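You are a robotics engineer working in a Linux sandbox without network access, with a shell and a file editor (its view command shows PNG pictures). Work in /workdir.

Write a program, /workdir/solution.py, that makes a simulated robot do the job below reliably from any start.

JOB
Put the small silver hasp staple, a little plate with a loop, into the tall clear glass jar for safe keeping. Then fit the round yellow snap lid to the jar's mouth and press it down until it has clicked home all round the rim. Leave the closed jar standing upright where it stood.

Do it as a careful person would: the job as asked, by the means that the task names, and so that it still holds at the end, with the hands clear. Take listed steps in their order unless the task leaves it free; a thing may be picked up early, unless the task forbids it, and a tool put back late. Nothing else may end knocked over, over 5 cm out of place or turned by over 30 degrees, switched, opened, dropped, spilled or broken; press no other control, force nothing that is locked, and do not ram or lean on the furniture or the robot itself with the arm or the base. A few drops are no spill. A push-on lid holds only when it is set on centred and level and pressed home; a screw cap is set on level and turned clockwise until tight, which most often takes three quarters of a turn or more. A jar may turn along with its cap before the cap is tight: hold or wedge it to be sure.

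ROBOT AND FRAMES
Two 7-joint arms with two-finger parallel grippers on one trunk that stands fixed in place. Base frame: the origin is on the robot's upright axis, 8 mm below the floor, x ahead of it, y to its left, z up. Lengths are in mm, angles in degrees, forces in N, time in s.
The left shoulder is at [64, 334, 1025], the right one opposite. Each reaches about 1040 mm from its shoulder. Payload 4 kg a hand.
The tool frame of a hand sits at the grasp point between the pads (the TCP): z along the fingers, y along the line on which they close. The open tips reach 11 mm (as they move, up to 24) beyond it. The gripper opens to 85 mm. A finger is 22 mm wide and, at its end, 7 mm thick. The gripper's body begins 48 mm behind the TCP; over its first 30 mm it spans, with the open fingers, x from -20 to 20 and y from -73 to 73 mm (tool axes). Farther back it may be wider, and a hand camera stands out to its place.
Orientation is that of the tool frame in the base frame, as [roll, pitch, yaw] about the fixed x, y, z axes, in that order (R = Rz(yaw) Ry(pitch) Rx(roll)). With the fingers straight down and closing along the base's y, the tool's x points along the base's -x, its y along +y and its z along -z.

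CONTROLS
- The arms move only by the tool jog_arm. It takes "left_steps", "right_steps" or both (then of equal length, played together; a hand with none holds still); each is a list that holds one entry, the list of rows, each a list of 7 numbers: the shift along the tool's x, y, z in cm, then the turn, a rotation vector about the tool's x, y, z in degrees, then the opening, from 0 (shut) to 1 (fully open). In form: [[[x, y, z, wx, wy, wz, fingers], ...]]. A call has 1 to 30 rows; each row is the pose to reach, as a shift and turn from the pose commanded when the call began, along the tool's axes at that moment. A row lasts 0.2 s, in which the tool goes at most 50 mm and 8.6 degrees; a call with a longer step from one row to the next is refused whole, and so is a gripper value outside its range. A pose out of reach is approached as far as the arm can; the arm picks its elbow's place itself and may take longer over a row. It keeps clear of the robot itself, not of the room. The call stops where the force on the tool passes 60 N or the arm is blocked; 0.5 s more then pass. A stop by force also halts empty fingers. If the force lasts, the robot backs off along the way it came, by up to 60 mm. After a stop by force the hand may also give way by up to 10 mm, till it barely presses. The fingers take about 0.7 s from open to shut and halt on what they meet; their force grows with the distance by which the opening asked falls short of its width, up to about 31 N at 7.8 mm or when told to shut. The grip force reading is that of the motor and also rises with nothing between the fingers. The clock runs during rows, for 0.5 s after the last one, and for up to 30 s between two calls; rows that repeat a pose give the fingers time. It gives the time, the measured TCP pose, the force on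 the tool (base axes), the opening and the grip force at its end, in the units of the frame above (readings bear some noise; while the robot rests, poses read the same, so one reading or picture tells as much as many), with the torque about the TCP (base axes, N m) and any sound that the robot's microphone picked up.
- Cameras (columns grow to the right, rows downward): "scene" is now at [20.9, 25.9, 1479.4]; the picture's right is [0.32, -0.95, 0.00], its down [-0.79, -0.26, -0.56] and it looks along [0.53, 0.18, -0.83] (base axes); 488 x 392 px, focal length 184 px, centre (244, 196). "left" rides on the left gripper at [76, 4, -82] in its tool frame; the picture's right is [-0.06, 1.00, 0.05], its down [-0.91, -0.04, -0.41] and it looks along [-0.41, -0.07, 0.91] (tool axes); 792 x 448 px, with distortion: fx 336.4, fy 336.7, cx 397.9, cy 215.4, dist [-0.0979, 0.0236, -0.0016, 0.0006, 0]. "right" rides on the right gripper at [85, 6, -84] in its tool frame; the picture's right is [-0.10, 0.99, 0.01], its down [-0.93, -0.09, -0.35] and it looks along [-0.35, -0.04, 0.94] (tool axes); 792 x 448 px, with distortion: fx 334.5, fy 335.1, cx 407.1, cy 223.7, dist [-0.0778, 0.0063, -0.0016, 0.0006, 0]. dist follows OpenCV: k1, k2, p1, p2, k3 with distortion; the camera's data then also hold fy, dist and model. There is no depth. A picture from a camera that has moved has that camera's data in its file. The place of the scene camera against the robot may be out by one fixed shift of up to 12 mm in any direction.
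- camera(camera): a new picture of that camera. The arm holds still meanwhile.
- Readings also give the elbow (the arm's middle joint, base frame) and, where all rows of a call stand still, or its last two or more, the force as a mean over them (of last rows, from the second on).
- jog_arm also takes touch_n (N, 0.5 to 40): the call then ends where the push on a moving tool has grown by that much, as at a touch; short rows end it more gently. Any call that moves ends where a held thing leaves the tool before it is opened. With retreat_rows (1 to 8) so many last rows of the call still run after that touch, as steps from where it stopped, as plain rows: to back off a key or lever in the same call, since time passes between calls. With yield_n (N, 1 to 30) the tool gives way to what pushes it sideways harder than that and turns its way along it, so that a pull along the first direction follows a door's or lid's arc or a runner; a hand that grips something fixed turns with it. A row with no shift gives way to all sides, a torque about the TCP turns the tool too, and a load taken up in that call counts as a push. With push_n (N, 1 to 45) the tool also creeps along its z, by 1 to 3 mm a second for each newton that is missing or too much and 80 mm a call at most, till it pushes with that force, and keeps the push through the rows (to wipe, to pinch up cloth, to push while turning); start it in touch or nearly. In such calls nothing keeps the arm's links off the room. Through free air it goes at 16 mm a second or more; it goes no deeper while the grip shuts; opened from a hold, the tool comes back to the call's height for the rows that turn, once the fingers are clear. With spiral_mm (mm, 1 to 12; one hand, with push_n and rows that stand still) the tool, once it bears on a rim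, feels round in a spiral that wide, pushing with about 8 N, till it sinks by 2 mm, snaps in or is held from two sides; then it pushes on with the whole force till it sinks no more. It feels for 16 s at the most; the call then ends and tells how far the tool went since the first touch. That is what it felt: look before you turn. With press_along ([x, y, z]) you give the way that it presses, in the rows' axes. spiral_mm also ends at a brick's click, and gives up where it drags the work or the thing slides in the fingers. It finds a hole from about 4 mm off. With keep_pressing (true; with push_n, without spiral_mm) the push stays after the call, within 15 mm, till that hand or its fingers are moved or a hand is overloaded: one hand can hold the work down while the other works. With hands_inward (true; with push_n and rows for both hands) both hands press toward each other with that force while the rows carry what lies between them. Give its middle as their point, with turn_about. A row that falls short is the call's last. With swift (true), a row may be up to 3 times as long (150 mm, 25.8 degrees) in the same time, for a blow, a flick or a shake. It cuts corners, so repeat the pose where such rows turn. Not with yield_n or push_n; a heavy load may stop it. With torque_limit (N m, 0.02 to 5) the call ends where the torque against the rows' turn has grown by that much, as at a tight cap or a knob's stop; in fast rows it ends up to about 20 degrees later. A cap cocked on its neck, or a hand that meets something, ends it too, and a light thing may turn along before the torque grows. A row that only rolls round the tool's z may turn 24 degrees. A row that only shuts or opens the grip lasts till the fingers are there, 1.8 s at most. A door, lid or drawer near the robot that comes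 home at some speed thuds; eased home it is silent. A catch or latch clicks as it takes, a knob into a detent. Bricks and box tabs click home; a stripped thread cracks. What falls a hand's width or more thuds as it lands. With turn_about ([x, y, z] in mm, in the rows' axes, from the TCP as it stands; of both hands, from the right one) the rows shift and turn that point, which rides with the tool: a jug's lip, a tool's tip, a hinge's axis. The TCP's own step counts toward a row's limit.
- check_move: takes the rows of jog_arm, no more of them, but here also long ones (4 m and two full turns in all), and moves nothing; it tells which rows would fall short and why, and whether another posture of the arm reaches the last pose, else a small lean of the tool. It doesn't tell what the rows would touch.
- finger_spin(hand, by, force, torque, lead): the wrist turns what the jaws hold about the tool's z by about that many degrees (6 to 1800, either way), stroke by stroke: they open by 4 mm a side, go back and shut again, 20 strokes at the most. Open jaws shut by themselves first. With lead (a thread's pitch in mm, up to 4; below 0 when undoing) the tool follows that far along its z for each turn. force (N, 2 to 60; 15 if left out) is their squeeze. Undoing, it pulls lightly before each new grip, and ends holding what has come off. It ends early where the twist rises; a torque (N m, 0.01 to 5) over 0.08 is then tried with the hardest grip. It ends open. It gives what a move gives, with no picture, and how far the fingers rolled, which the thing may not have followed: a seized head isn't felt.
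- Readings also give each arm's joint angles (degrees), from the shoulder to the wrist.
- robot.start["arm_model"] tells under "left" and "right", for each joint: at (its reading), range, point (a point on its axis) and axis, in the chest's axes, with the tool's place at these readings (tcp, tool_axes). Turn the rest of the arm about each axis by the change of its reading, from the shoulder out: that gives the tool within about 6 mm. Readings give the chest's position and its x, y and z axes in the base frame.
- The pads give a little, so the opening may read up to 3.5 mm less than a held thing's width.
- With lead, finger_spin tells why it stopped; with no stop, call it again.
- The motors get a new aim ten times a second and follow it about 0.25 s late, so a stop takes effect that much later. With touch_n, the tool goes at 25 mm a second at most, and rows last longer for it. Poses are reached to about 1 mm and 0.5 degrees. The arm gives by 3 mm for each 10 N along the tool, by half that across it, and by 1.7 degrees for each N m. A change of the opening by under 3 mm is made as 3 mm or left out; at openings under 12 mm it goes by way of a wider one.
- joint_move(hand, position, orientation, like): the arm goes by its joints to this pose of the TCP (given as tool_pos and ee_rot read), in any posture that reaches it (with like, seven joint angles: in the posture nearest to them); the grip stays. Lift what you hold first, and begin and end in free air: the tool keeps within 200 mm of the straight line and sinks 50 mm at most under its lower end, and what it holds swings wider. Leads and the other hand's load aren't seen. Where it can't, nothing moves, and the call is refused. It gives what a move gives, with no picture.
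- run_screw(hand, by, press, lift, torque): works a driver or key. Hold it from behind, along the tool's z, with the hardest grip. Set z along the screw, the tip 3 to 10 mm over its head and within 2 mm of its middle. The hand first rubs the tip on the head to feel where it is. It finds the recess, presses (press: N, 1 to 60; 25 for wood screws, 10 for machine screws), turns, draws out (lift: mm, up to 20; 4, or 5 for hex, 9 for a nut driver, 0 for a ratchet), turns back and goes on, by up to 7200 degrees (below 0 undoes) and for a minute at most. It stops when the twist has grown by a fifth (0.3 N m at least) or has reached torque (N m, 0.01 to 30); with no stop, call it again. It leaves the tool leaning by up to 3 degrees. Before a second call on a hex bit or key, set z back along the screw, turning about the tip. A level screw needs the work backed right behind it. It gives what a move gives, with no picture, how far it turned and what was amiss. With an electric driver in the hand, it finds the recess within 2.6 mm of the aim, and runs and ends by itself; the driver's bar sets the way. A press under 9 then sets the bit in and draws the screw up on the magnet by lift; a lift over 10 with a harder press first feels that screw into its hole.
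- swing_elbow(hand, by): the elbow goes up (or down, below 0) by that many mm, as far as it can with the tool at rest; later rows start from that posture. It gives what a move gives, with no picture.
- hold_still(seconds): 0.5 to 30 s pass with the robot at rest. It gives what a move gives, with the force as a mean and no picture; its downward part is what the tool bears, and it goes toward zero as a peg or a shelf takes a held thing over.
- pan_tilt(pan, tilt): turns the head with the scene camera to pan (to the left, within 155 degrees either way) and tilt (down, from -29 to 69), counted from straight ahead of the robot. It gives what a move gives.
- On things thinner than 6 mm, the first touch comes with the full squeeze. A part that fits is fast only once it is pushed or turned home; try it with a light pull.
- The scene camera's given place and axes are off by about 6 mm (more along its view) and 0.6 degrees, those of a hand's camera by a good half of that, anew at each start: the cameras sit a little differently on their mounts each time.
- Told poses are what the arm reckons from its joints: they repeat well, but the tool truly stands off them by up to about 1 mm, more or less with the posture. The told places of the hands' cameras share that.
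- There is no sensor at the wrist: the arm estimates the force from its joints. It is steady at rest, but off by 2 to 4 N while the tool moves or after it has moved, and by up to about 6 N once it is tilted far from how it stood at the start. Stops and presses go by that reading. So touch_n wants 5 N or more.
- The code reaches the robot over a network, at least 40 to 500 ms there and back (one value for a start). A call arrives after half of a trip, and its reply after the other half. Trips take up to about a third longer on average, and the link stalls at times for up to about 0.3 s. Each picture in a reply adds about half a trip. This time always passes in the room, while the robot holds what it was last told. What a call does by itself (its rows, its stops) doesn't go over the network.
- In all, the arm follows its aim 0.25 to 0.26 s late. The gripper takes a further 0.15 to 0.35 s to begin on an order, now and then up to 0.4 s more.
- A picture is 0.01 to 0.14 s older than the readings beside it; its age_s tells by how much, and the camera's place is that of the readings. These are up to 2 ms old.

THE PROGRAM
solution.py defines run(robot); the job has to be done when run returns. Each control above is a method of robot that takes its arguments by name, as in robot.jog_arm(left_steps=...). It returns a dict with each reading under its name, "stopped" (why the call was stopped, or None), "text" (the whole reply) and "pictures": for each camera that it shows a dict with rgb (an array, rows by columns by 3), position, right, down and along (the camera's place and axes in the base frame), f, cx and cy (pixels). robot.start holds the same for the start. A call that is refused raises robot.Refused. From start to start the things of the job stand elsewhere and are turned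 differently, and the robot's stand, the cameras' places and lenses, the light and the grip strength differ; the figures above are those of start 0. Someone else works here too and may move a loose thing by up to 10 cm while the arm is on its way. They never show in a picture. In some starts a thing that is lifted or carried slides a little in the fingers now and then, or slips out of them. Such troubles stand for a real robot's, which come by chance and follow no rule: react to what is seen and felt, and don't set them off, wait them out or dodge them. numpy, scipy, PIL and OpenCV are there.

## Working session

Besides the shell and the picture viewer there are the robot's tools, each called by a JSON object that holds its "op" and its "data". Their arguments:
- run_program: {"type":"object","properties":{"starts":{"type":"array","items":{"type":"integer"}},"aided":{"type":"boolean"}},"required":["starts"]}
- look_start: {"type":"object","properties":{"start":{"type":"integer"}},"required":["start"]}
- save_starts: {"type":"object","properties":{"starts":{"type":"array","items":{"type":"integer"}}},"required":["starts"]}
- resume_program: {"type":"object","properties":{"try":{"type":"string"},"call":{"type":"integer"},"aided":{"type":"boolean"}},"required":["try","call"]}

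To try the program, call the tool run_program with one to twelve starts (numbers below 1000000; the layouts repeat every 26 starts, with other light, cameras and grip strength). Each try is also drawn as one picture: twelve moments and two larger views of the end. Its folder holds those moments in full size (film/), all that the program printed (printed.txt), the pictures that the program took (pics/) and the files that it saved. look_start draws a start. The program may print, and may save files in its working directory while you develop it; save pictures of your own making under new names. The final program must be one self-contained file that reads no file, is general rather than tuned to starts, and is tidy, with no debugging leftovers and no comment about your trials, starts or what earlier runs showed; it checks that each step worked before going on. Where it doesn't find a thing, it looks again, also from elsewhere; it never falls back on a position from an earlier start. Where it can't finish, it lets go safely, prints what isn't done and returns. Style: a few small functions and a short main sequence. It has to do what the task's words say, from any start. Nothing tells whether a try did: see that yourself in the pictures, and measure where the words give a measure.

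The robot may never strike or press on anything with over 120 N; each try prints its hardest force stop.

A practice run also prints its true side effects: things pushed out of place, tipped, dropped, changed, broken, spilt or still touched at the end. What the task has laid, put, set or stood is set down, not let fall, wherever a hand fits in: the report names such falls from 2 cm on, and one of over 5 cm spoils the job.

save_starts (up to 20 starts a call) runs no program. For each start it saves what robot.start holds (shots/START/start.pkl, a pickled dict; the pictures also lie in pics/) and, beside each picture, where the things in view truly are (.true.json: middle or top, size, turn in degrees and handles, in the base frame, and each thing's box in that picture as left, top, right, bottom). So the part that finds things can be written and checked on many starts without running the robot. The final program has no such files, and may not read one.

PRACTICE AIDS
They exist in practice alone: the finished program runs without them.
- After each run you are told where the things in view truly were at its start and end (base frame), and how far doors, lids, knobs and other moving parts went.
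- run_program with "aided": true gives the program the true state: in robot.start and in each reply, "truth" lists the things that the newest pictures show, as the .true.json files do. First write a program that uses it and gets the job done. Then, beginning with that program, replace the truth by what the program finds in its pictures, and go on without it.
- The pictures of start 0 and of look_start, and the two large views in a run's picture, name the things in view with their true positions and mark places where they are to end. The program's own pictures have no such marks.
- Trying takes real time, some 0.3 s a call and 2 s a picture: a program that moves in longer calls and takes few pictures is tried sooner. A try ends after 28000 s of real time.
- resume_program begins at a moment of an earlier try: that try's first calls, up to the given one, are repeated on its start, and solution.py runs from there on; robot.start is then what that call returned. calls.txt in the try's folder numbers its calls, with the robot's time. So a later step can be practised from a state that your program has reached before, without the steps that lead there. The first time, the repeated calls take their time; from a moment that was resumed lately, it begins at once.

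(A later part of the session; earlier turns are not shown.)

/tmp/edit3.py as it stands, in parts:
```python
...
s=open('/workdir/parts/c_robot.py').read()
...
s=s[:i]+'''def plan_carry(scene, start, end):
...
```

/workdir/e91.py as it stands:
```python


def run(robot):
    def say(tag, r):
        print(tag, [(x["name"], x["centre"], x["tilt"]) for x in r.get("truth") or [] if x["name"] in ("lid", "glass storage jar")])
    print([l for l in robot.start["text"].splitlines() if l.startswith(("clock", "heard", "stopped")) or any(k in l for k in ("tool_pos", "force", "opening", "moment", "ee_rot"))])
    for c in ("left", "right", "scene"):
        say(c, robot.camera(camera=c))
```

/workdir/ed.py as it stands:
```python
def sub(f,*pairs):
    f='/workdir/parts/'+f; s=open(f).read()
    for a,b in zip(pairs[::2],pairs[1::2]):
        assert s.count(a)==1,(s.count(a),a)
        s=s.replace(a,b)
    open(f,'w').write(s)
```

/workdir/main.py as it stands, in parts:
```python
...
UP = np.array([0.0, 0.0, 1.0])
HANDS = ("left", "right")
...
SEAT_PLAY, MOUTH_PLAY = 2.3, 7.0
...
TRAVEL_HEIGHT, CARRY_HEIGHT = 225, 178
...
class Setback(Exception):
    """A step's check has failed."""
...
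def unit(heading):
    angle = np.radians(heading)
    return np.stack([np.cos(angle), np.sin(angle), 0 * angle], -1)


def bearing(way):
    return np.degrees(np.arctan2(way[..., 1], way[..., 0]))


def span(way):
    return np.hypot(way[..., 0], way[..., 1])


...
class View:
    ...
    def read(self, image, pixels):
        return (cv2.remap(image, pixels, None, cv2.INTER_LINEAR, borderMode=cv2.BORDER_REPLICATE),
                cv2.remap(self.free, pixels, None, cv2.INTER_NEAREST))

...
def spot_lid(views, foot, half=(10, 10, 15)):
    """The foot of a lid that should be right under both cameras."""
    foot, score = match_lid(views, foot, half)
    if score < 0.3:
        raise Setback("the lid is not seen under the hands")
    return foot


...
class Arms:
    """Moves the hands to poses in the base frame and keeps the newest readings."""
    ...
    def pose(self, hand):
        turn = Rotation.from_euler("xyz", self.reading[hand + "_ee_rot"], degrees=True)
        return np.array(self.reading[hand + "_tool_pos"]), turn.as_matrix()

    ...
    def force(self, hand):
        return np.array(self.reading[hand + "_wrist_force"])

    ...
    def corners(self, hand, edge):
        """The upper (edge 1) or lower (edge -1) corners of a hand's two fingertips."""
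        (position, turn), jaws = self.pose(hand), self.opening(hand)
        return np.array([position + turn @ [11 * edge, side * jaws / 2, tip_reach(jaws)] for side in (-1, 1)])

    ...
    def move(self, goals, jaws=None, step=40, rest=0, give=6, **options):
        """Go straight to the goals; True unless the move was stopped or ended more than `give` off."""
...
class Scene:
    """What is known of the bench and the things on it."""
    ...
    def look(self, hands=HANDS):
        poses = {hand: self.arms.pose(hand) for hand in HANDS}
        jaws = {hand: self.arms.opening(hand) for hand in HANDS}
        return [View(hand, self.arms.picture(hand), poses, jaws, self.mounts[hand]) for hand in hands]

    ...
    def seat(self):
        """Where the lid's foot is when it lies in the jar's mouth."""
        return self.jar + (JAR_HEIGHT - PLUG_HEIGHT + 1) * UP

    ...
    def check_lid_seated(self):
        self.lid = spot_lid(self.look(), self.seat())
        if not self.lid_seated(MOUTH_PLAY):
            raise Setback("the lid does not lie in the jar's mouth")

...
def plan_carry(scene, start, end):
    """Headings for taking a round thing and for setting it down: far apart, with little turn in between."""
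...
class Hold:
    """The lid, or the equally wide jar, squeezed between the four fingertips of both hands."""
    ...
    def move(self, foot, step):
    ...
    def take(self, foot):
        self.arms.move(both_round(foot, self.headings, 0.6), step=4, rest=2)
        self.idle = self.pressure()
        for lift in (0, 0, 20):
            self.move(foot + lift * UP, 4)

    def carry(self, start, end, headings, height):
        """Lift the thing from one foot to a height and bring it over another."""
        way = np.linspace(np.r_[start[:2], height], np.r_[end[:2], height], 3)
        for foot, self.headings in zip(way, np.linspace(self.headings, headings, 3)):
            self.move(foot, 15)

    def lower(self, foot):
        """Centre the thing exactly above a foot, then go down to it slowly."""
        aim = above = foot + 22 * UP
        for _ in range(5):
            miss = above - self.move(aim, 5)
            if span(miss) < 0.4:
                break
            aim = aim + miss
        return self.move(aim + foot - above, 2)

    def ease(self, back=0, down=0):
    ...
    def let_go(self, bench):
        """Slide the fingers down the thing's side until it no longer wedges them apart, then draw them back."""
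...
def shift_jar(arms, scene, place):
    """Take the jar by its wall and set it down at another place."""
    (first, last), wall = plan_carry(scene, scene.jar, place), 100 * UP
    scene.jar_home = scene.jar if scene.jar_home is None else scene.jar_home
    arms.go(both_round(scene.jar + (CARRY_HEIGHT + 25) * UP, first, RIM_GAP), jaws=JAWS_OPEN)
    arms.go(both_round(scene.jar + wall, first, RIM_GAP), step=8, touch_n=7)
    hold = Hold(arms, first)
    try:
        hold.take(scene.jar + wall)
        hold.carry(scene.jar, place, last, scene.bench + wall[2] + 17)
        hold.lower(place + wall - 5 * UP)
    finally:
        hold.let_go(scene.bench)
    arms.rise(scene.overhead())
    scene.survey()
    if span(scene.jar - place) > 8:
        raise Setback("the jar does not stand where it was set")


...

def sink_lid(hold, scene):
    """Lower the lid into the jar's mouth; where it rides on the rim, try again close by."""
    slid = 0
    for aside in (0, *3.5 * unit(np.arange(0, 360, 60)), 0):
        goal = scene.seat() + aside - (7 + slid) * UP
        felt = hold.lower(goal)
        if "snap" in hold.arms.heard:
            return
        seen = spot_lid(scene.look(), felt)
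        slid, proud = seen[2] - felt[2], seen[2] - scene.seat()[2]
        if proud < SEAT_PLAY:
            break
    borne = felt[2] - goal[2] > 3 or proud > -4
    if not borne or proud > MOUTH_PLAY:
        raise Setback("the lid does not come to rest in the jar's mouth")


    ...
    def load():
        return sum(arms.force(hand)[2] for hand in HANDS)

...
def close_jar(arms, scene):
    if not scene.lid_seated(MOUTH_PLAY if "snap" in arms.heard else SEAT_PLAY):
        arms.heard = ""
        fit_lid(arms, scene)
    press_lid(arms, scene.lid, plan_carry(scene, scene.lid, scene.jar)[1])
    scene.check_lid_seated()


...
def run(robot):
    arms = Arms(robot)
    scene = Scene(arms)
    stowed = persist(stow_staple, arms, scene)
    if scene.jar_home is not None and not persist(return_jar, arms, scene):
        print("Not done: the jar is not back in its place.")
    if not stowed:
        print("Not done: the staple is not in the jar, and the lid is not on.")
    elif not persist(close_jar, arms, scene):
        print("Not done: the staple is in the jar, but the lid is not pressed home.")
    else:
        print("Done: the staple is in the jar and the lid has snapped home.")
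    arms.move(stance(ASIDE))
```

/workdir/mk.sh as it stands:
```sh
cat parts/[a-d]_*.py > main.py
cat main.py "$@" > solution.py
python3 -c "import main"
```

```bash
cd /workdir && cat > e94.py <<'E'


def setup(robot):
    arms = Arms(robot)
    scene = Scene(arms)
    T = {}
    for c in ("left", "right", "scene"):
        T.update({x["name"]: x for x in robot.camera(camera=c).get("truth") or []})
    scene.jar = np.array(T["glass storage jar"]["centre"]) - 82 * UP
    scene.bench = scene.jar[2]
    scene.lid = np.r_[T["lid"]["centre"][:2], scene.bench]
    first = np.array([round(bearing(arms.pose(h)[1][:, 2]) / 3) * 3 for h in HANDS])
    last = plan_carry(scene, scene.lid, scene.jar)[1]
    hold = Hold(arms, first)
    hold.take(scene.lid)
    hold.carry(scene.lid, scene.jar, last, scene.bench + CARRY_HEIGHT)
    return arms, scene, hold


def truth(robot):
    t = robot.camera(camera="right").get("truth") or []
    return [(x["centre"], x["tilt"]) for x in t if x["name"] in ("lid", "glass storage jar")]


def run(robot):
    import pickle
    arms, scene, hold = setup(robot)
    out = []
    for y in np.arange(-3, 3.1, 1):
        for x in np.arange(-3, 3.1, 1):
            if x * x + y * y > 10.1:
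                continue
            foot = scene.seat() + [x, y, -7]
            aim, trace = foot.copy(), []
            for height in (22, 22, 20, 18, 16, 14, 12, 10):
                felt = hold.move(aim + height * UP, 4)
                r = arms.reading
                trace.append(dict(felt=felt - scene.seat(), lag=felt[2] - foot[2] - height, trim=hold.trim, corners=np.vstack([arms.corners(h, 1) for h in HANDS]), **{k: r[k] for k in r if k.startswith(("left", "right"))}))
                if len(trace) > 2 and trace[-1]["lag"] - trace[2]["lag"] > 3:
                    break
                aim[:2] += 0.7 * (foot - felt)[:2]
            out.append((x, y, trace))
            hold.move(aim + 22 * UP, 4)
        print(y, arms.heard, truth(robot))
    pickle.dump(out, open("probe.pkl", "wb"))
E
sh mk.sh e94.py
cat > pr2.py <<'E'
import pickle,sys,glob,numpy as np
from main import *
np.set_printoptions(precision=1,suppress=True,linewidth=200,floatmode='fixed')
out=pickle.load(open(glob.glob(f'runs/{sys.argv[1]}*/probe.pkl')[0],'rb'))
for x,y,t in out:
    lag=np.array([s['lag'] for s in t]); c=t[-1]['corners'][:,2]-t[3]['corners'][:,2]
    dF=[t[-1][h+'_mean force'][2]-t[3][h+'_mean force'][2] for h in HANDS]
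    print('%2d %2d'%(x,y),t[4]['felt'][:2],'z %4.1f'%t[-1]['felt'][2],'lag',lag[[0,1,2,4,5]],'%.1f'%lag[-1],'dF',np.array(dF),'roll %.1f'%(c[0]-c[1]+c[3]-c[2]),'trim %.1f'%(t[-1]['trim']-t[3]['trim']))
E
```

```text
(no output)
```

{"op": "resume_program", "data": {"try": "075_start52052", "call": 56, "aided": true}}

```text
start 52052: the program ran to its end; ended at 598 s after 349 calls; force stops 0; side effects: jar/cap is still touched; picture: runs/084_start52052/film.png
truly, at the start (base frame, mm): hasp staple middle [734.0, 145.0, 798.0], turned 78.0 degrees; glass storage jar middle [607.0, 160.0, 870.0], turned 164.0 degrees
truly, at the end (base frame, mm): glass storage jar middle [607.0, 160.0, 870.0], turned 163.0 degrees; lid middle [608.0, 163.0, 972.0], turned -84.0 degrees; old punched disc middle [766.0, 273.0, 788.0], turned -66.0 degrees; punched disc middle [779.0, 269.0, 788.0], turned -68.0 degrees; punched disc middle [752.0, 317.0, 788.0], turned -53.0 degrees; old punched disc middle [756.0, 334.0, 788.0], turned -88.0 degrees; punched disc middle [791.0, 286.0, 788.0], turned -15.0 degrees; old punched disc middle [807.0, 272.0, 788.0], turned -12.0 degrees; old punched disc middle [799.0, 302.0, 788.0], turned -63.0 degrees; punched disc middle [823.0, 232.0, 788.0], turned -46.0 degrees; old punched disc middle [780.0, 368.0, 788.0], turned -46.0 degrees; punched disc middle [796.0, 362.0, 788.0], turned -73.0 degrees; punched disc middle [781.0, 382.0, 788.0], turned 139.0 degrees; punched disc middle [790.0, 373.0, 788.0], turned -67.0 degrees; old punched disc middle [808.0, 353.0, 788.0], turned -19.0 degrees; punched disc middle [839.0, 304.0, 788.0], turned -90.0 degrees
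truly, parts that move: hinge leaf turns from 0 (shut) to -180 (open) degrees: 0 at the start, 0 to 0 on the way, 0 at the end; hinge leaf turns from 0 (shut) to -180 (open) degrees: 0 at the start, 0 to 0 on the way, 0 at the end; hinge leaf turns from 0 (shut) to -180 (open) degrees: -86.8 at the start, -86.8 to -86.8 on the way, -86.8 at the end; hinge leaf turns from 0 (shut) to -180 (open) degrees: -58.8 at the start, -58.8 to -58.8 on the way, -58.8 at the end; hinge leaf turns from 0 (shut) to -180 (open) degrees: 0 at the start, 0 to 0 on the way, 0 at the end; left drawer slides from 0 (shut) to 330 (open) mm: 0 at the start, 0 to 0 on the way, 0 at the end; hinge leaf turns from 0 (shut) to -180 (open) degrees: -19.9 at the start, -19.9 to -19.9 on the way, -19.9 at the end; hinge leaf turns from 0 (shut) to -180 (open) degrees: 0 at the start, 0 to 0 on the way, 0 at the end
-3.0  [([607.0, 159.0, 870.0], 0), ([608.0, 157.0, 971.0], 1)]
-2.0  [([607.0, 159.0, 870.0], 0), ([609.0, 157.0, 971.0], 2)]
-1.0  [([607.0, 159.0, 870.0], 0), ([610.0, 159.0, 971.0], 1)]
0.0  [([607.0, 159.0, 870.0], 0), ([610.0, 160.0, 972.0], 1)]
1.0  [([607.0, 160.0, 870.0], 0), ([610.0, 161.0, 972.0], 1)]
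2.0  [([607.0, 160.0, 870.0], 0), ([610.0, 162.0, 972.0], 1)]
3.0  [([607.0, 160.0, 870.0], 0), ([608.0, 163.0, 972.0], 1)]
```

```bash
cd /workdir && python3 pr2.py 084
```

```text
-1 -3 [-1.1 -3.1] z  5.2 lag [-1.0 -0.9 -0.8 -1.0  0.2] 2.2 dF [-1.2  6.9] roll 0.9 trim 2.7
 0 -3 [-0.6 -2.5] z  5.7 lag [-1.0 -1.1 -0.8 -0.5  0.0] 2.7 dF [0.6 7.0] roll 1.3 trim 2.3
 1 -3 [ 0.6 -2.8] z  5.5 lag [-0.6 -0.8 -0.6 -0.6  0.1] 2.5 dF [-0.3  6.8] roll 1.3 trim 2.4
-2 -2 [-1.8 -2.1] z  4.6 lag [-0.7 -0.5 -1.0 -0.8 -0.4] 1.6 dF [-1.2  8.6] roll -0.1 trim 2.7
-1 -2 [-1.1 -1.6] z  4.4 lag [-0.9 -0.9 -0.9 -0.6 -0.4] 1.4 dF [-0.8  5.0] roll -0.0 trim 2.1
 0 -2 [ 0.1 -1.6] z  2.1 lag [-0.8 -1.0 -0.6 -0.8 -0.6] -0.9 dF [-0.2  0.8] roll -0.1 trim 0.3
 1 -2 [ 1.0 -1.8] z  5.3 lag [-0.8 -0.7 -0.5 -0.4 -0.1] 2.3 dF [1.8 5.5] roll 1.1 trim 1.8
 2 -2 [ 2.2 -1.8] z  6.7 lag [-0.8 -1.0 -0.7 -0.9  0.2] 3.7 dF [4.1 7.5] roll 1.9 trim 1.2
-3 -1 [-2.9 -1.5] z  6.4 lag [-0.7 -0.7 -0.6 -1.1  0.7] 3.4 dF [2.4 8.8] roll -0.5 trim 1.6
-2 -1 [-2.4 -1.3] z  2.1 lag [-1.1 -0.9 -0.9 -0.6 -0.9] -0.9 dF [-0.3 -0.1] roll 0.1 trim -0.1
-1 -1 [-0.9 -1.0] z  2.0 lag [-1.0 -1.0 -0.6 -0.9 -0.7] -1.0 dF [ 1.2 -0.1] roll 0.1 trim -0.1
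 0 -1 [-0.2 -0.9] z  1.7 lag [-1.0 -1.0 -1.0 -1.0 -1.1] -1.3 dF [-0.9  0.0] roll -0.0 trim -0.0
 1 -1 [ 0.8 -1.0] z  6.3 lag [-1.4 -1.0 -1.0 -0.9 -0.0] 3.3 dF [5.4 5.1] roll 2.0 trim 0.7
 2 -1 [ 2.3 -1.0] z  6.3 lag [-1.0 -1.3 -0.8 -1.2  0.1] 3.3 dF [8.9 3.4] roll 2.0 trim -0.7
 3 -1 [ 3.1 -1.3] z  6.5 lag [-1.4 -1.2 -0.9 -1.0 -0.6] 3.5 dF [6.5 4.4] roll 1.6 trim 0.0
-3  0 [-3.7  0.4] z  7.2 lag [-1.2 -0.9 -1.4 -1.1  0.6] 2.2 dF [4.2 3.6] roll -0.6 trim -0.1
-2  0 [-2.2 -0.1] z  2.0 lag [-1.5 -1.3 -1.0 -1.1 -1.0] -1.0 dF [ 1.2 -1.6] roll 0.1 trim -0.8
-1  0 [-0.6  0.0] z  2.1 lag [-1.3 -1.2 -1.1 -1.1 -0.4] -0.9 dF [0.6 0.4] roll 0.2 trim 0.1
 0  0 [0.4 0.2] z  2.3 lag [-1.2 -1.2 -0.9 -0.6 -0.9] -0.7 dF [-1.0  1.2] roll 0.2 trim 0.4
 1  0 [1.4 0.0] z  2.4 lag [-0.9 -1.1 -0.8 -0.8 -0.8] -0.6 dF [ 0.4 -0.6] roll 0.1 trim -0.0
 2  0 [2.3 0.2] z  5.8 lag [-1.3 -1.3 -0.8 -1.1 -0.6] 2.8 dF [6.7 5.0] roll 1.6 trim -0.1
 3  0 [3.2 0.1] z  6.2 lag [-0.9 -0.7 -0.6 -1.0 -0.6] 3.2 dF [5.0 3.4] roll 1.5 trim 0.1
-3  1 [-3.3  0.8] z  5.3 lag [-0.9 -0.9 -0.6 -0.8 -0.4] 2.3 dF [7.7 2.1] roll -0.3 trim -2.2
-2  1 [-1.9  0.9] z  3.7 lag [-0.7 -0.9 -0.5 -1.0 -0.9] 0.7 dF [ 6.3 -2.1] roll 0.1 trim -2.4
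-1  1 [-1.4  0.7] z  2.9 lag [-0.7 -1.0 -1.1 -1.0 -0.9] -0.1 dF [ 4.7 -0.7] roll 0.1 trim -1.8
 0  1 [-0.3  1.0] z  2.0 lag [-1.4 -1.2 -1.0 -0.7 -0.9] -1.0 dF [0.9 0.6] roll 0.1 trim -0.2
 1  1 [1.0 1.0] z  2.1 lag [-1.0 -1.5 -1.2 -1.0 -1.3] -0.9 dF [-0.0 -1.2] roll 0.1 trim -0.0
 2  1 [1.9 1.2] z  5.9 lag [-1.5 -1.5 -1.2 -1.2 -0.8] 2.9 dF [4.7 3.1] roll 1.5 trim -0.1
 3  1 [3.0 1.0] z  6.1 lag [-1.2 -1.3 -1.0 -1.1 -0.3] 3.1 dF [6.0 5.3] roll 1.4 trim 0.1
-2  2 [-2.1  2.2] z  5.0 lag [-1.3 -1.1 -0.9 -1.0 -0.5] 2.0 dF [5.2 0.4] roll -0.4 trim -1.6
-1  2 [-1.3  2.0] z  3.5 lag [-1.0 -0.9 -0.7 -1.0 -0.8] 0.5 dF [ 5.0 -0.2] roll 0.2 trim -1.8
 0  2 [0.5 1.7] z  3.9 lag [-1.2 -1.4 -0.9 -0.8 -0.5] 0.9 dF [ 4.6 -1.1] roll 0.8 trim -0.7
 1  2 [1.0 2.1] z  5.2 lag [-1.4 -1.3 -1.2 -0.7 -1.0] 2.2 dF [4.7 2.5] roll 1.2 trim -0.5
 2  2 [2.3 2.0] z  5.7 lag [-1.1 -1.1 -1.1 -1.3 -0.9] 2.7 dF [3.1 5.5] roll 1.4 trim 0.7
-1  3 [-0.7  2.8] z  4.4 lag [-1.4 -1.4 -1.0 -0.9 -0.8] 1.4 dF [ 5.2 -0.6] roll -0.2 trim -1.5
 0  3 [-0.0  3.0] z  5.0 lag [-1.3 -1.3 -0.9 -0.9 -0.7] 2.0 dF [2.6 3.3] roll 1.2 trim 0.1
 1  3 [0.6 2.6] z  5.4 lag [-0.8 -0.7 -1.2 -1.0 -0.8] 2.4 dF [4.1 3.0] roll 1.3 trim 0.3
```

```bash
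cd /workdir && python3 - <<'E'
import numpy as np
from main import unit
rng=np.random.default_rng(0); N=40000
for sd in (0.9,1.6):
  e=rng.normal(0,sd,(N,2))
  for a,n in ((1.0,16),(1.1,16),(1.2,16),(1.3,16),(1.2,20)):
    k=np.arange(n); P=(a*np.sqrt(k)[:,None]*unit(137.5*k))[:,:2]
    hit=np.linalg.norm(e[:,None]-P+rng.normal(0,.3,(N,n,2)),axis=2)<1.6
    ok=hit.any(1); print(sd,a,n,'first %.2f'%hit[:,0].mean(),'fail %.4f'%(1-ok.mean()),'mean tries %.2f'%(hit.argmax(1)[ok]+1).mean())
from ed import sub
sub('d_task.py','''        """Centre the thing exactly above a foot, then go down to it slowly."""
        aim = above = foot + 22 * UP
        for _ in range(5):
            miss = above - self.move(aim, 5)
            if span(miss) < 0.4:
                break
            aim = aim + miss
        return self.move(aim + foot - above, 2)
''','''        """Go down in small steps, keeping the thing centred over a foot, only until something bears it."""
        aim, lags = foot.copy(), []
        for height in np.arange(18, -10, -1.5):
            felt = self.move(aim + height * UP, 4)
            aim[:2] += 0.7 * (foot - felt)[:2]
            lags.append([self.arms.pose(hand)[0][2] - self.arms.aim[hand][0][2] for hand in HANDS])
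            if max(lags[-1] - np.median(lags, axis=0)) > 3:
                break
        return felt
''',
'hold.lower(place + wall - 5 * UP)','hold.lower(place + wall)',
'''def sink_lid(hold, scene):
    """Lower the lid into the jar's mouth; where it rides on the rim, try again close by."""
    slid = 0
    for aside in (0, *3.5 * unit(np.arange(0, 360, 60)), 0):
        goal = scene.seat() + aside - (7 + slid) * UP
        felt = hold.lower(goal)
        if "snap" in hold.arms.heard:
            return
        seen = spot_lid(scene.look(), felt)
        slid, proud = seen[2] - felt[2], seen[2] - scene.seat()[2]
        if proud < SEAT_PLAY:
            break
    borne = felt[2] - goal[2] > 3 or proud > -4
    if not borne or proud > MOUTH_PLAY:
        raise Setback("the lid does not come to rest in the jar's mouth")
''','''def try_mouth(hold, scene, aside):
    """Lower the lid onto the jar, this far aside; return how far above its seat it comes to rest."""
    felt = hold.lower(scene.seat() + aside)
    if "snap" in hold.arms.heard:
        return 0
    seen = spot_lid(scene.look(), felt)
    if max(felt[2], seen[2]) < scene.seat()[2] - 4:
        raise Setback("the lid does not come to rest on the jar")
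    return seen[2] - scene.seat()[2]


def sink_lid(hold, scene):
    """Find the jar's mouth: where the lid meets the rim, lift it and try again along a close spiral."""
    spiral, heights = [1.1 * np.sqrt(k) * unit(137.5 * k) for k in range(16)], []
    for aside in spiral:
        heights.append(try_mouth(hold, scene, aside))
        if heights[-1] < SEAT_PLAY:
            return
    if try_mouth(hold, scene, spiral[np.argmin(heights)]) > MOUTH_PLAY:
        raise Setback("the lid does not go into the jar's mouth")
''',
'print("Not done: the staple is in the jar, but the lid is not pressed home.")','print("Not done: the lid is not pressed home on the jar.")')
E
python3 - <<'E'
s=open('/workdir/e94.py').read()
s=s[:s.index('def run(')]+'''def run(robot):
    global try_mouth
    arms, scene, hold = setup(robot)
    home, inner = scene.jar.copy(), try_mouth
    def try_mouth(hold, scene, aside):
        p = inner(hold, scene, aside)
        print("%.1f(%.0f,%.0f)" % (p, arms.force("left")[2] - f0[0], arms.force("right")[2] - f0[1]), end=" ")
        return p
    f0 = [arms.force(h)[2] for h in HANDS]
    for r, a in ((0, 0), (2, 45), (2.5, 135), (2.5, 270), (3, 0), (3, 90), (3.5, 200), (4, 315)):
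        scene.jar = home + r * unit(a)
        print(r, a, end=": ")
        sink_lid(hold, scene)
        print(arms.heard, truth(robot))
        if "snap" in arms.heard:
            break
    scene.jar = home
    hold.let_go(scene.bench)
    print(truth(robot))
    scene.check_lid_seated()
    close_jar(arms, scene)
    print(arms.heard, truth(robot))
'''
open('/workdir/e95.py','w').write(s)
E
sh mk.sh e95.py
```

```text
0.9 1.0 16 first 0.76 fail 0.0002 mean tries 1.62
0.9 1.1 16 first 0.76 fail 0.0014 mean tries 1.61
0.9 1.2 16 first 0.76 fail 0.0055 mean tries 1.59
0.9 1.3 16 first 0.76 fail 0.0131 mean tries 1.57
0.9 1.2 20 first 0.76 fail 0.0053 mean tries 1.60
1.6 1.0 16 first 0.38 fail 0.0212 mean tries 3.70
1.6 1.1 16 first 0.38 fail 0.0174 mean tries 3.60
1.6 1.2 16 first 0.38 fail 0.0181 mean tries 3.51
1.6 1.3 16 first 0.38 fail 0.0275 mean tries 3.40
1.6 1.2 20 first 0.38 fail 0.0104 mean tries 3.62
```

{"op": "resume_program", "data": {"try": "075_start52052", "call": 56, "aided": true}}

```text
start 52052: the program ran to its end; ended at 712 s after 514 calls; force stops 0; side effects: none; picture: runs/085_start52052/film.png
truly, at the start (base frame, mm): hasp staple middle [734.0, 145.0, 798.0], turned 78.0 degrees; glass storage jar middle [607.0, 160.0, 870.0], turned 164.0 degrees
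truly, at the end (base frame, mm): glass storage jar middle [608.0, 160.0, 870.0], turned 164.0 degrees; lid middle [608.0, 160.0, 955.0], turned -80.0 degrees; old punched disc middle [766.0, 273.0, 788.0], turned -66.0 degrees; old punched disc middle [710.0, 353.0, 788.0], turned -24.0 degrees; punched disc middle [779.0, 269.0, 788.0], turned -68.0 degrees; punched disc middle [752.0, 317.0, 788.0], turned -53.0 degrees; old punched disc middle [756.0, 334.0, 788.0], turned -88.0 degrees; punched disc middle [791.0, 286.0, 788.0], turned -15.0 degrees; old punched disc middle [807.0, 272.0, 788.0], turned -12.0 degrees; old punched disc middle [799.0, 302.0, 788.0], turned -63.0 degrees; punched disc middle [823.0, 232.0, 788.0], turned -46.0 degrees; old punched disc middle [780.0, 368.0, 788.0], turned -46.0 degrees; punched disc middle [796.0, 362.0, 788.0], turned -73.0 degrees; punched disc middle [781.0, 382.0, 788.0], turned 139.0 degrees; punched disc middle [790.0, 373.0, 788.0], turned -67.0 degrees; old punched disc middle [808.0, 353.0, 788.0], turned -19.0 degrees
truly, parts that move: left drawer slides from 0 (shut) to 330 (open) mm: 0 at the start, 0 to 0 on the way, 0 at the end
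0 0: 1.1(6,6)  [([607.0, 160.0, 870.0], 0), ([608.0, 160.0, 956.0], 0)]
2 45: 1.2(4,5)  [([608.0, 161.0, 870.0], 0), ([609.0, 161.0, 956.0], 0)]
2.5 135: 9.2(4,6) 9.3(3,7) 9.3(4,7) 8.5(5,3) 9.7(3,8) 0.8(6,7)  [([608.0, 161.0, 870.0], 0), ([608.0, 161.0, 956.0], 0)]
2.5 270: 7.8(-0,8) 7.2(0,7) 8.2(1,6) 1.1(5,7)  [([608.0, 159.0, 870.0], 0), ([609.0, 159.0, 956.0], 0)]
3 0: 8.7(6,4) 0.9(5,7)  [([609.0, 160.0, 870.0], 0), ([609.0, 161.0, 956.0], 0)]
3 90: 8.7(7,4) 9.4(4,5) 1.2(3,6)  [([608.0, 161.0, 870.0], 0), ([608.0, 162.0, 956.0], 0)]
3.5 200: 9.6(4,8) 9.8(4,8) 9.6(2,8) 8.9(3,6) 9.6(2,7) 8.7(2,6) 9.3(3,6) 9.3(2,7) 1.0(3,5)  [([608.0, 161.0, 870.0], 0), ([607.0, 160.0, 956.0], 0)]
4 315: 9.2(2,7) 9.1(2,6) 9.3(5,5) 9.4(3,9) 8.6(-1,6) 9.5(5,7) 1.2(4,8)  [([608.0, 160.0, 870.0], 0), ([609.0, 160.0, 956.0], 0)]
[([608.0, 160.0, 870.0], 0), ([608.0, 160.0, 956.0], 0)]
1.3(7,4) heard: snap [([608.0, 160.0, 870.0], 0), ([608.0, 160.0, 955.0], 0)]
```

{"op": "resume_program", "data": {"try": "072_start52029", "call": 56, "aided": true}}

```text
start 52029: the program ran to its end; ended at 626 s after 439 calls; force stops 0; side effects: none; picture: runs/086_start52029/film.png
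truly, at the start (base frame, mm): hasp staple middle [848.0, 78.0, 798.0], turned -124.0 degrees; glass storage jar middle [704.0, -85.0, 869.0], turned 176.0 degrees
truly, at the end (base frame, mm): glass storage jar middle [706.0, -85.0, 869.0], turned 176.0 degrees; lid middle [706.0, -85.0, 955.0], turned -96.0 degrees; old punched disc middle [889.0, 124.0, 788.0], turned -10.0 degrees; punched disc middle [898.0, 143.0, 788.0], turned -103.0 degrees; punched disc middle [962.0, 63.0, 788.0], turned -52.0 degrees; old punched disc middle [935.0, 131.0, 788.0], turned -36.0 degrees; old punched disc middle [903.0, 172.0, 788.0], turned -81.0 degrees; punched disc middle [974.0, 78.0, 788.0], turned -86.0 degrees; old punched disc middle [895.0, 183.0, 788.0], turned -33.0 degrees; old punched disc middle [921.0, 164.0, 788.0], turned -80.0 degrees; punched disc middle [916.0, 175.0, 788.0], turned -20.0 degrees; punched disc middle [903.0, 194.0, 788.0], turned 154.0 degrees; old punched disc middle [918.0, 186.0, 788.0], turned -64.0 degrees; old punched disc middle [954.0, 148.0, 788.0], turned -134.0 degrees; punched disc middle [929.0, 183.0, 788.0], turned -27.0 degrees; old punched disc middle [902.0, 208.0, 788.0], turned -94.0 degrees
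truly, parts that move: kitchen scale tare button slides from 0 (shut) to 2 (open) mm: -0 at the start, -0 to -0 on the way, -0 at the end; hinge leaf turns from 0 (shut) to -180 (open) degrees: 0 at the start, 0 to 0 on the way, 0 at the end; hinge leaf turns from 0 (shut) to -180 (open) degrees: -87.1 at the start, -87.1 to -87.1 on the way, -87.1 at the end; hinge leaf turns from 0 (shut) to -180 (open) degrees: 0 at the start, 0 to 0 on the way, 0 at the end; hinge leaf turns from 0 (shut) to -180 (open) degrees: -19.1 at the start, -19.1 to -19.1 on the way, -19.1 at the end; hinge leaf turns from 0 (shut) to -180 (open) degrees: 0 at the start, 0 to 0 on the way, 0 at the end; left drawer slides from 0 (shut) to 330 (open) mm: 0 at the start, 0 to 0 on the way, 0 at the end; hinge leaf turns from 0 (shut) to -180 (open) degrees: 0 at the start, 0 to 0 on the way, 0 at the end
0 0: 1.1(5,6)  [([704.0, -85.0, 869.0], 0), ([704.0, -85.0, 956.0], 0)]
2 45: 9.1(6,3) 0.8(8,1)  [([704.0, -85.0, 869.0], 0), ([704.0, -83.0, 956.0], 0)]
2.5 135: 9.6(8,3) 10.0(8,2) 1.6(6,3)  [([703.0, -85.0, 869.0], 0), ([702.0, -84.0, 956.0], 0)]
2.5 270: 8.8(4,3) 1.1(4,6)  [([703.0, -86.0, 869.0], 0), ([704.0, -87.0, 956.0], 0)]
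3 0: 9.4(6,4) 9.6(6,2) 9.7(6,0) 9.5(7,1) 1.1(8,3)  [([705.0, -86.0, 869.0], 0), ([705.0, -85.0, 956.0], 0)]
3 90: 9.5(7,1) 9.7(8,-0) 0.6(5,2)  [([705.0, -85.0, 869.0], 0), ([704.0, -83.0, 956.0], 0)]
3.5 200: 9.7(6,3) 9.6(6,3) 9.9(6,2) 9.6(6,1) 9.7(6,2) 9.1(6,3) 9.7(4,3) 9.7(5,3) 0.8(5,3)  [([704.0, -85.0, 870.0], 0), ([704.0, -85.0, 956.0], 0)]
4 315: 9.4(5,2) 8.5(4,3) 8.9(4,3) 10.0(5,4) 9.2(5,4) 9.2(4,3) 1.2(4,3)  [([706.0, -85.0, 869.0], 0), ([706.0, -85.0, 956.0], 0)]
[([706.0, -85.0, 869.0], 0), ([706.0, -85.0, 955.0], 0)]
heard: snap [([706.0, -85.0, 869.0], 0), ([706.0, -85.0, 955.0], 0)]
```

```bash
cd /workdir && python3 - <<'E'
from ed import sub
sub('d_task.py','[1.1 * np.sqrt(k) * unit(137.5 * k) for k in range(16)]','[np.sqrt(k) * unit(137.5 * k) for k in range(20)]',
'if heights[-1] < SEAT_PLAY:','if heights[-1] < MOUTH_PLAY / 2:')
E
sed -n 48,60p runs/075_start52051/calls.txt | tr '\n' '|'; sh mk.sh e91.py
```

```text
48 163.5 s jog_arm|49 163.8 s camera|50 164.2 s camera|51 171.1 s jog_arm|52 180.0 s jog_arm|53 185.1 s jog_arm|54 188.2 s jog_arm|55 190.1 s jog_arm|56 195.9 s joint_move|57 203.1 s joint_move|58 204.0 s jog_arm|59 204.4 s camera|60 204.8 s camera|
```

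{"op": "resume_program", "data": {"try": "075_start52051", "call": 53, "aided": true}}

```text
start 52051: the program ran to its end; ended at 187 s after 3 calls; force stops 0; side effects: none; picture: runs/087_start52051/film.png
truly, at the start (base frame, mm): hasp staple middle [784.0, -13.0, 792.0], turned -166.0 degrees; glass storage jar middle [688.0, -102.0, 863.0], turned 80.0 degrees
truly, at the end (base frame, mm): hasp staple middle [693.0, -106.0, 797.0], turned -125.0 degrees; glass storage jar middle [688.0, -102.0, 863.0], turned 80.0 degrees; lid middle [623.0, -291.0, 794.0], turned -97.0 degrees; steel backing bar middle [895.0, 479.0, 794.0], turned -96.0 degrees; old punched disc middle [854.0, 344.0, 782.0], turned -57.0 degrees; small tin middle [714.0, 713.0, 811.0], turned -96.0 degrees; punched disc middle [851.0, 327.0, 782.0], turned -57.0 degrees; old punched disc middle [843.0, 314.0, 782.0], turned -27.0 degrees; old punched disc middle [870.0, 348.0, 782.0], turned -91.0 degrees; old punched disc middle [861.0, 321.0, 782.0], turned 130.0 degrees; punched disc middle [845.0, 295.0, 782.0], turned -65.0 degrees; punched disc middle [880.0, 334.0, 782.0], turned -84.0 degrees; old punched disc middle [862.0, 306.0, 782.0], turned -26.0 degrees; punched disc middle [844.0, 284.0, 782.0], turned -53.0 degrees; punched disc middle [890.0, 341.0, 782.0], turned -65.0 degrees; old punched disc middle [899.0, 349.0, 782.0], turned -79.0 degrees
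truly, parts that move: hinge leaf turns from 0 (shut) to -180 (open) degrees: 0 at the start, 0 to 0 on the way, 0 at the end; front bolt guide slides from 29 (shut) to 85 (open) mm: 41.4 at the start, 29.2 to 84 on the way, 41.4 at the end; hinge leaf turns from 0 (shut) to -180 (open) degrees: -86.6 at the start, -86.6 to -86.6 on the way, -86.6 at the end; hinge leaf turns from 0 (shut) to -180 (open) degrees: -19.1 at the start, -19.1 to -19.1 on the way, -19.1 at the end; hinge leaf turns from 0 (shut) to -180 (open) degrees: 0 at the start, 0 to 0 on the way, 0 at the end; hinge leaf turns from 0 (shut) to -180 (open) degrees: 0 at the start, 0 to 0 on the way, 0 at the end; hinge leaf turns from 0 (shut) to -180 (open) degrees: 0 at the start, 0 to 0 on the way, 0 at the end; hinge leaf turns from 0 (shut) to -180 (open) degrees: 0 at the start, 0 to 0 on the way, 0 at the end
['clock: 185.1', 'left_tool_pos: [670.4, 469.9, 1059.6]', 'left_ee_rot: [-179.8, -59.8, -65.4]', 'left_wrist_force: [-1.5, -0.9, -0.8]', 'left_moment: [-0.07, -0.54, 0.2]', 'left_opening: 0.0', 'left_grasp_force: 64.4', 'right_tool_pos: [672.4, -255.3, 814.6]', 'right_ee_rot: [-179.8, -35.1, 79.8]', 'right_wrist_force: [-2.4, 1.3, 0.0]', 'right_moment: [-0.17, -0.32, -0.1]', 'right_opening: 0.0', 'right_grasp_force: 64.9', "stopped in row 13 (right hand): the force on the tool changed by as much as was asked; the commanded pose now lies on the row's line, as far along as the tool got"]
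left [('glass storage jar', [688.0, -102.0, 863.0], 0), ('lid', [623.0, -291.0, 794.0], 0)]
right [('glass storage jar', [688.0, -102.0, 863.0], 0), ('lid', [623.0, -291.0, 794.0], 0)]
scene [('glass storage jar', [688.0, -102.0, 863.0], 0), ('lid', [623.0, -291.0, 794.0], 0)]
```

```bash
cd /workdir && python3 - <<'E'
import cv2,numpy as np,glob
fs=[f for f in sorted(glob.glob('runs/087*/pics/*.png')) if 'scene' not in f][-2:]
old=sorted(glob.glob('runs/075_start52051/pics/*.png'))
print(fs,old[17:23])
ims=[cv2.imread(f) for f in [old[18],old[21]]+fs]
cv2.imwrite('tmp/a.png',np.vstack([np.hstack(ims[:2]),np.hstack(ims[2:])]))
E
```

```text
['runs/087_start52051/pics/075_left.png', 'runs/087_start52051/pics/076_right.png'] ['runs/075_start52051/pics/055_right.png', 'runs/075_start52051/pics/061_left.png', 'runs/075_start52051/pics/062_right.png', 'runs/075_start52051/pics/068_left.png', 'runs/075_start52051/pics/069_right.png', 'runs/075_start52051/pics/081_left.png']
```

View /workdir/tmp/a.png

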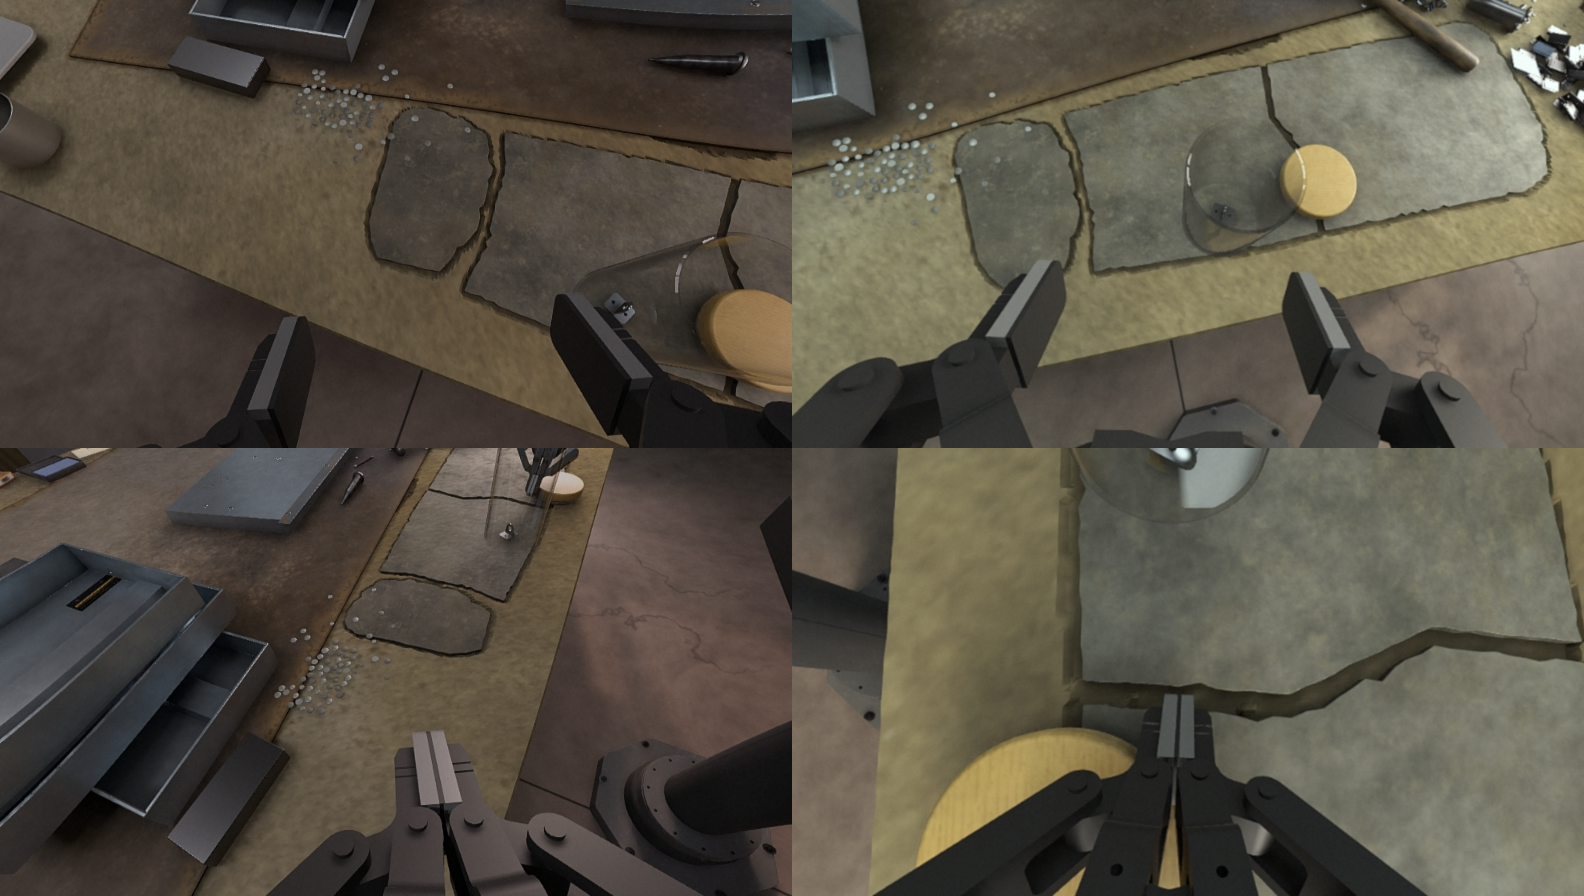

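```bash
cd /workdir && echo shift: $(grep -l plan_room runs/*/log.txt | cut -d/ -f2); echo lidslip: $(grep -l "close_jar" runs/*/printed.txt | cut -d/ -f2); sh mk.sh parts/z_dev.py
cat > sk.py <<'E'
import glob,re,sys
for f in sorted(glob.glob(f'runs/{sys.argv[1]}*/log.txt')):
    L=open(f).read().splitlines(); jar=None; out=[]; n=0
    for i,l in enumerate(L):
        num=lambda s:[float(x) for x in re.findall(r'-?\d+\.?\d*',s[s.index('['):s.index(']')])]
        if 'search jar_evidence survey' in l: jar=num(l)
        if l.startswith('   felt'): felt=num(l)
        if 'move/lower' in l: n+=1
        if 'move/lower' in l and 'snap' in l: out.append('SNAP')
        if 'ease/let_go' in l and n: out.append('[%d steps, felt %.1f]'%(n,felt[2]-jar[2])); n=0
        if 'search lid_evidence' in l and 'try_mouth' in l and jar:
            s=num(l); out.append('%d:%.1f/%.1f'%(n,s[2]-jar[2]-155.5,felt[2]-jar[2]-155.5)); n=0
    print(f[5:-8],' '.join(out))
E
```

```text
shift: 052_start129 053_start129
lidslip: 015_start1 015_start13 016_start13 016_start25 017_start0 017_start10 017_start13 017_start5 023_start44 023_start50 034_start5 035_start5 036_start25 037_start25 038_start25 039_start62 040_start25 041_start1003 041_start4102 041_start61 041_start71 042_start61 042_start71 049_start117 054_start25 058_start42 060_start333 064_start42 065_start52011 075_start52051 075_start52052
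```

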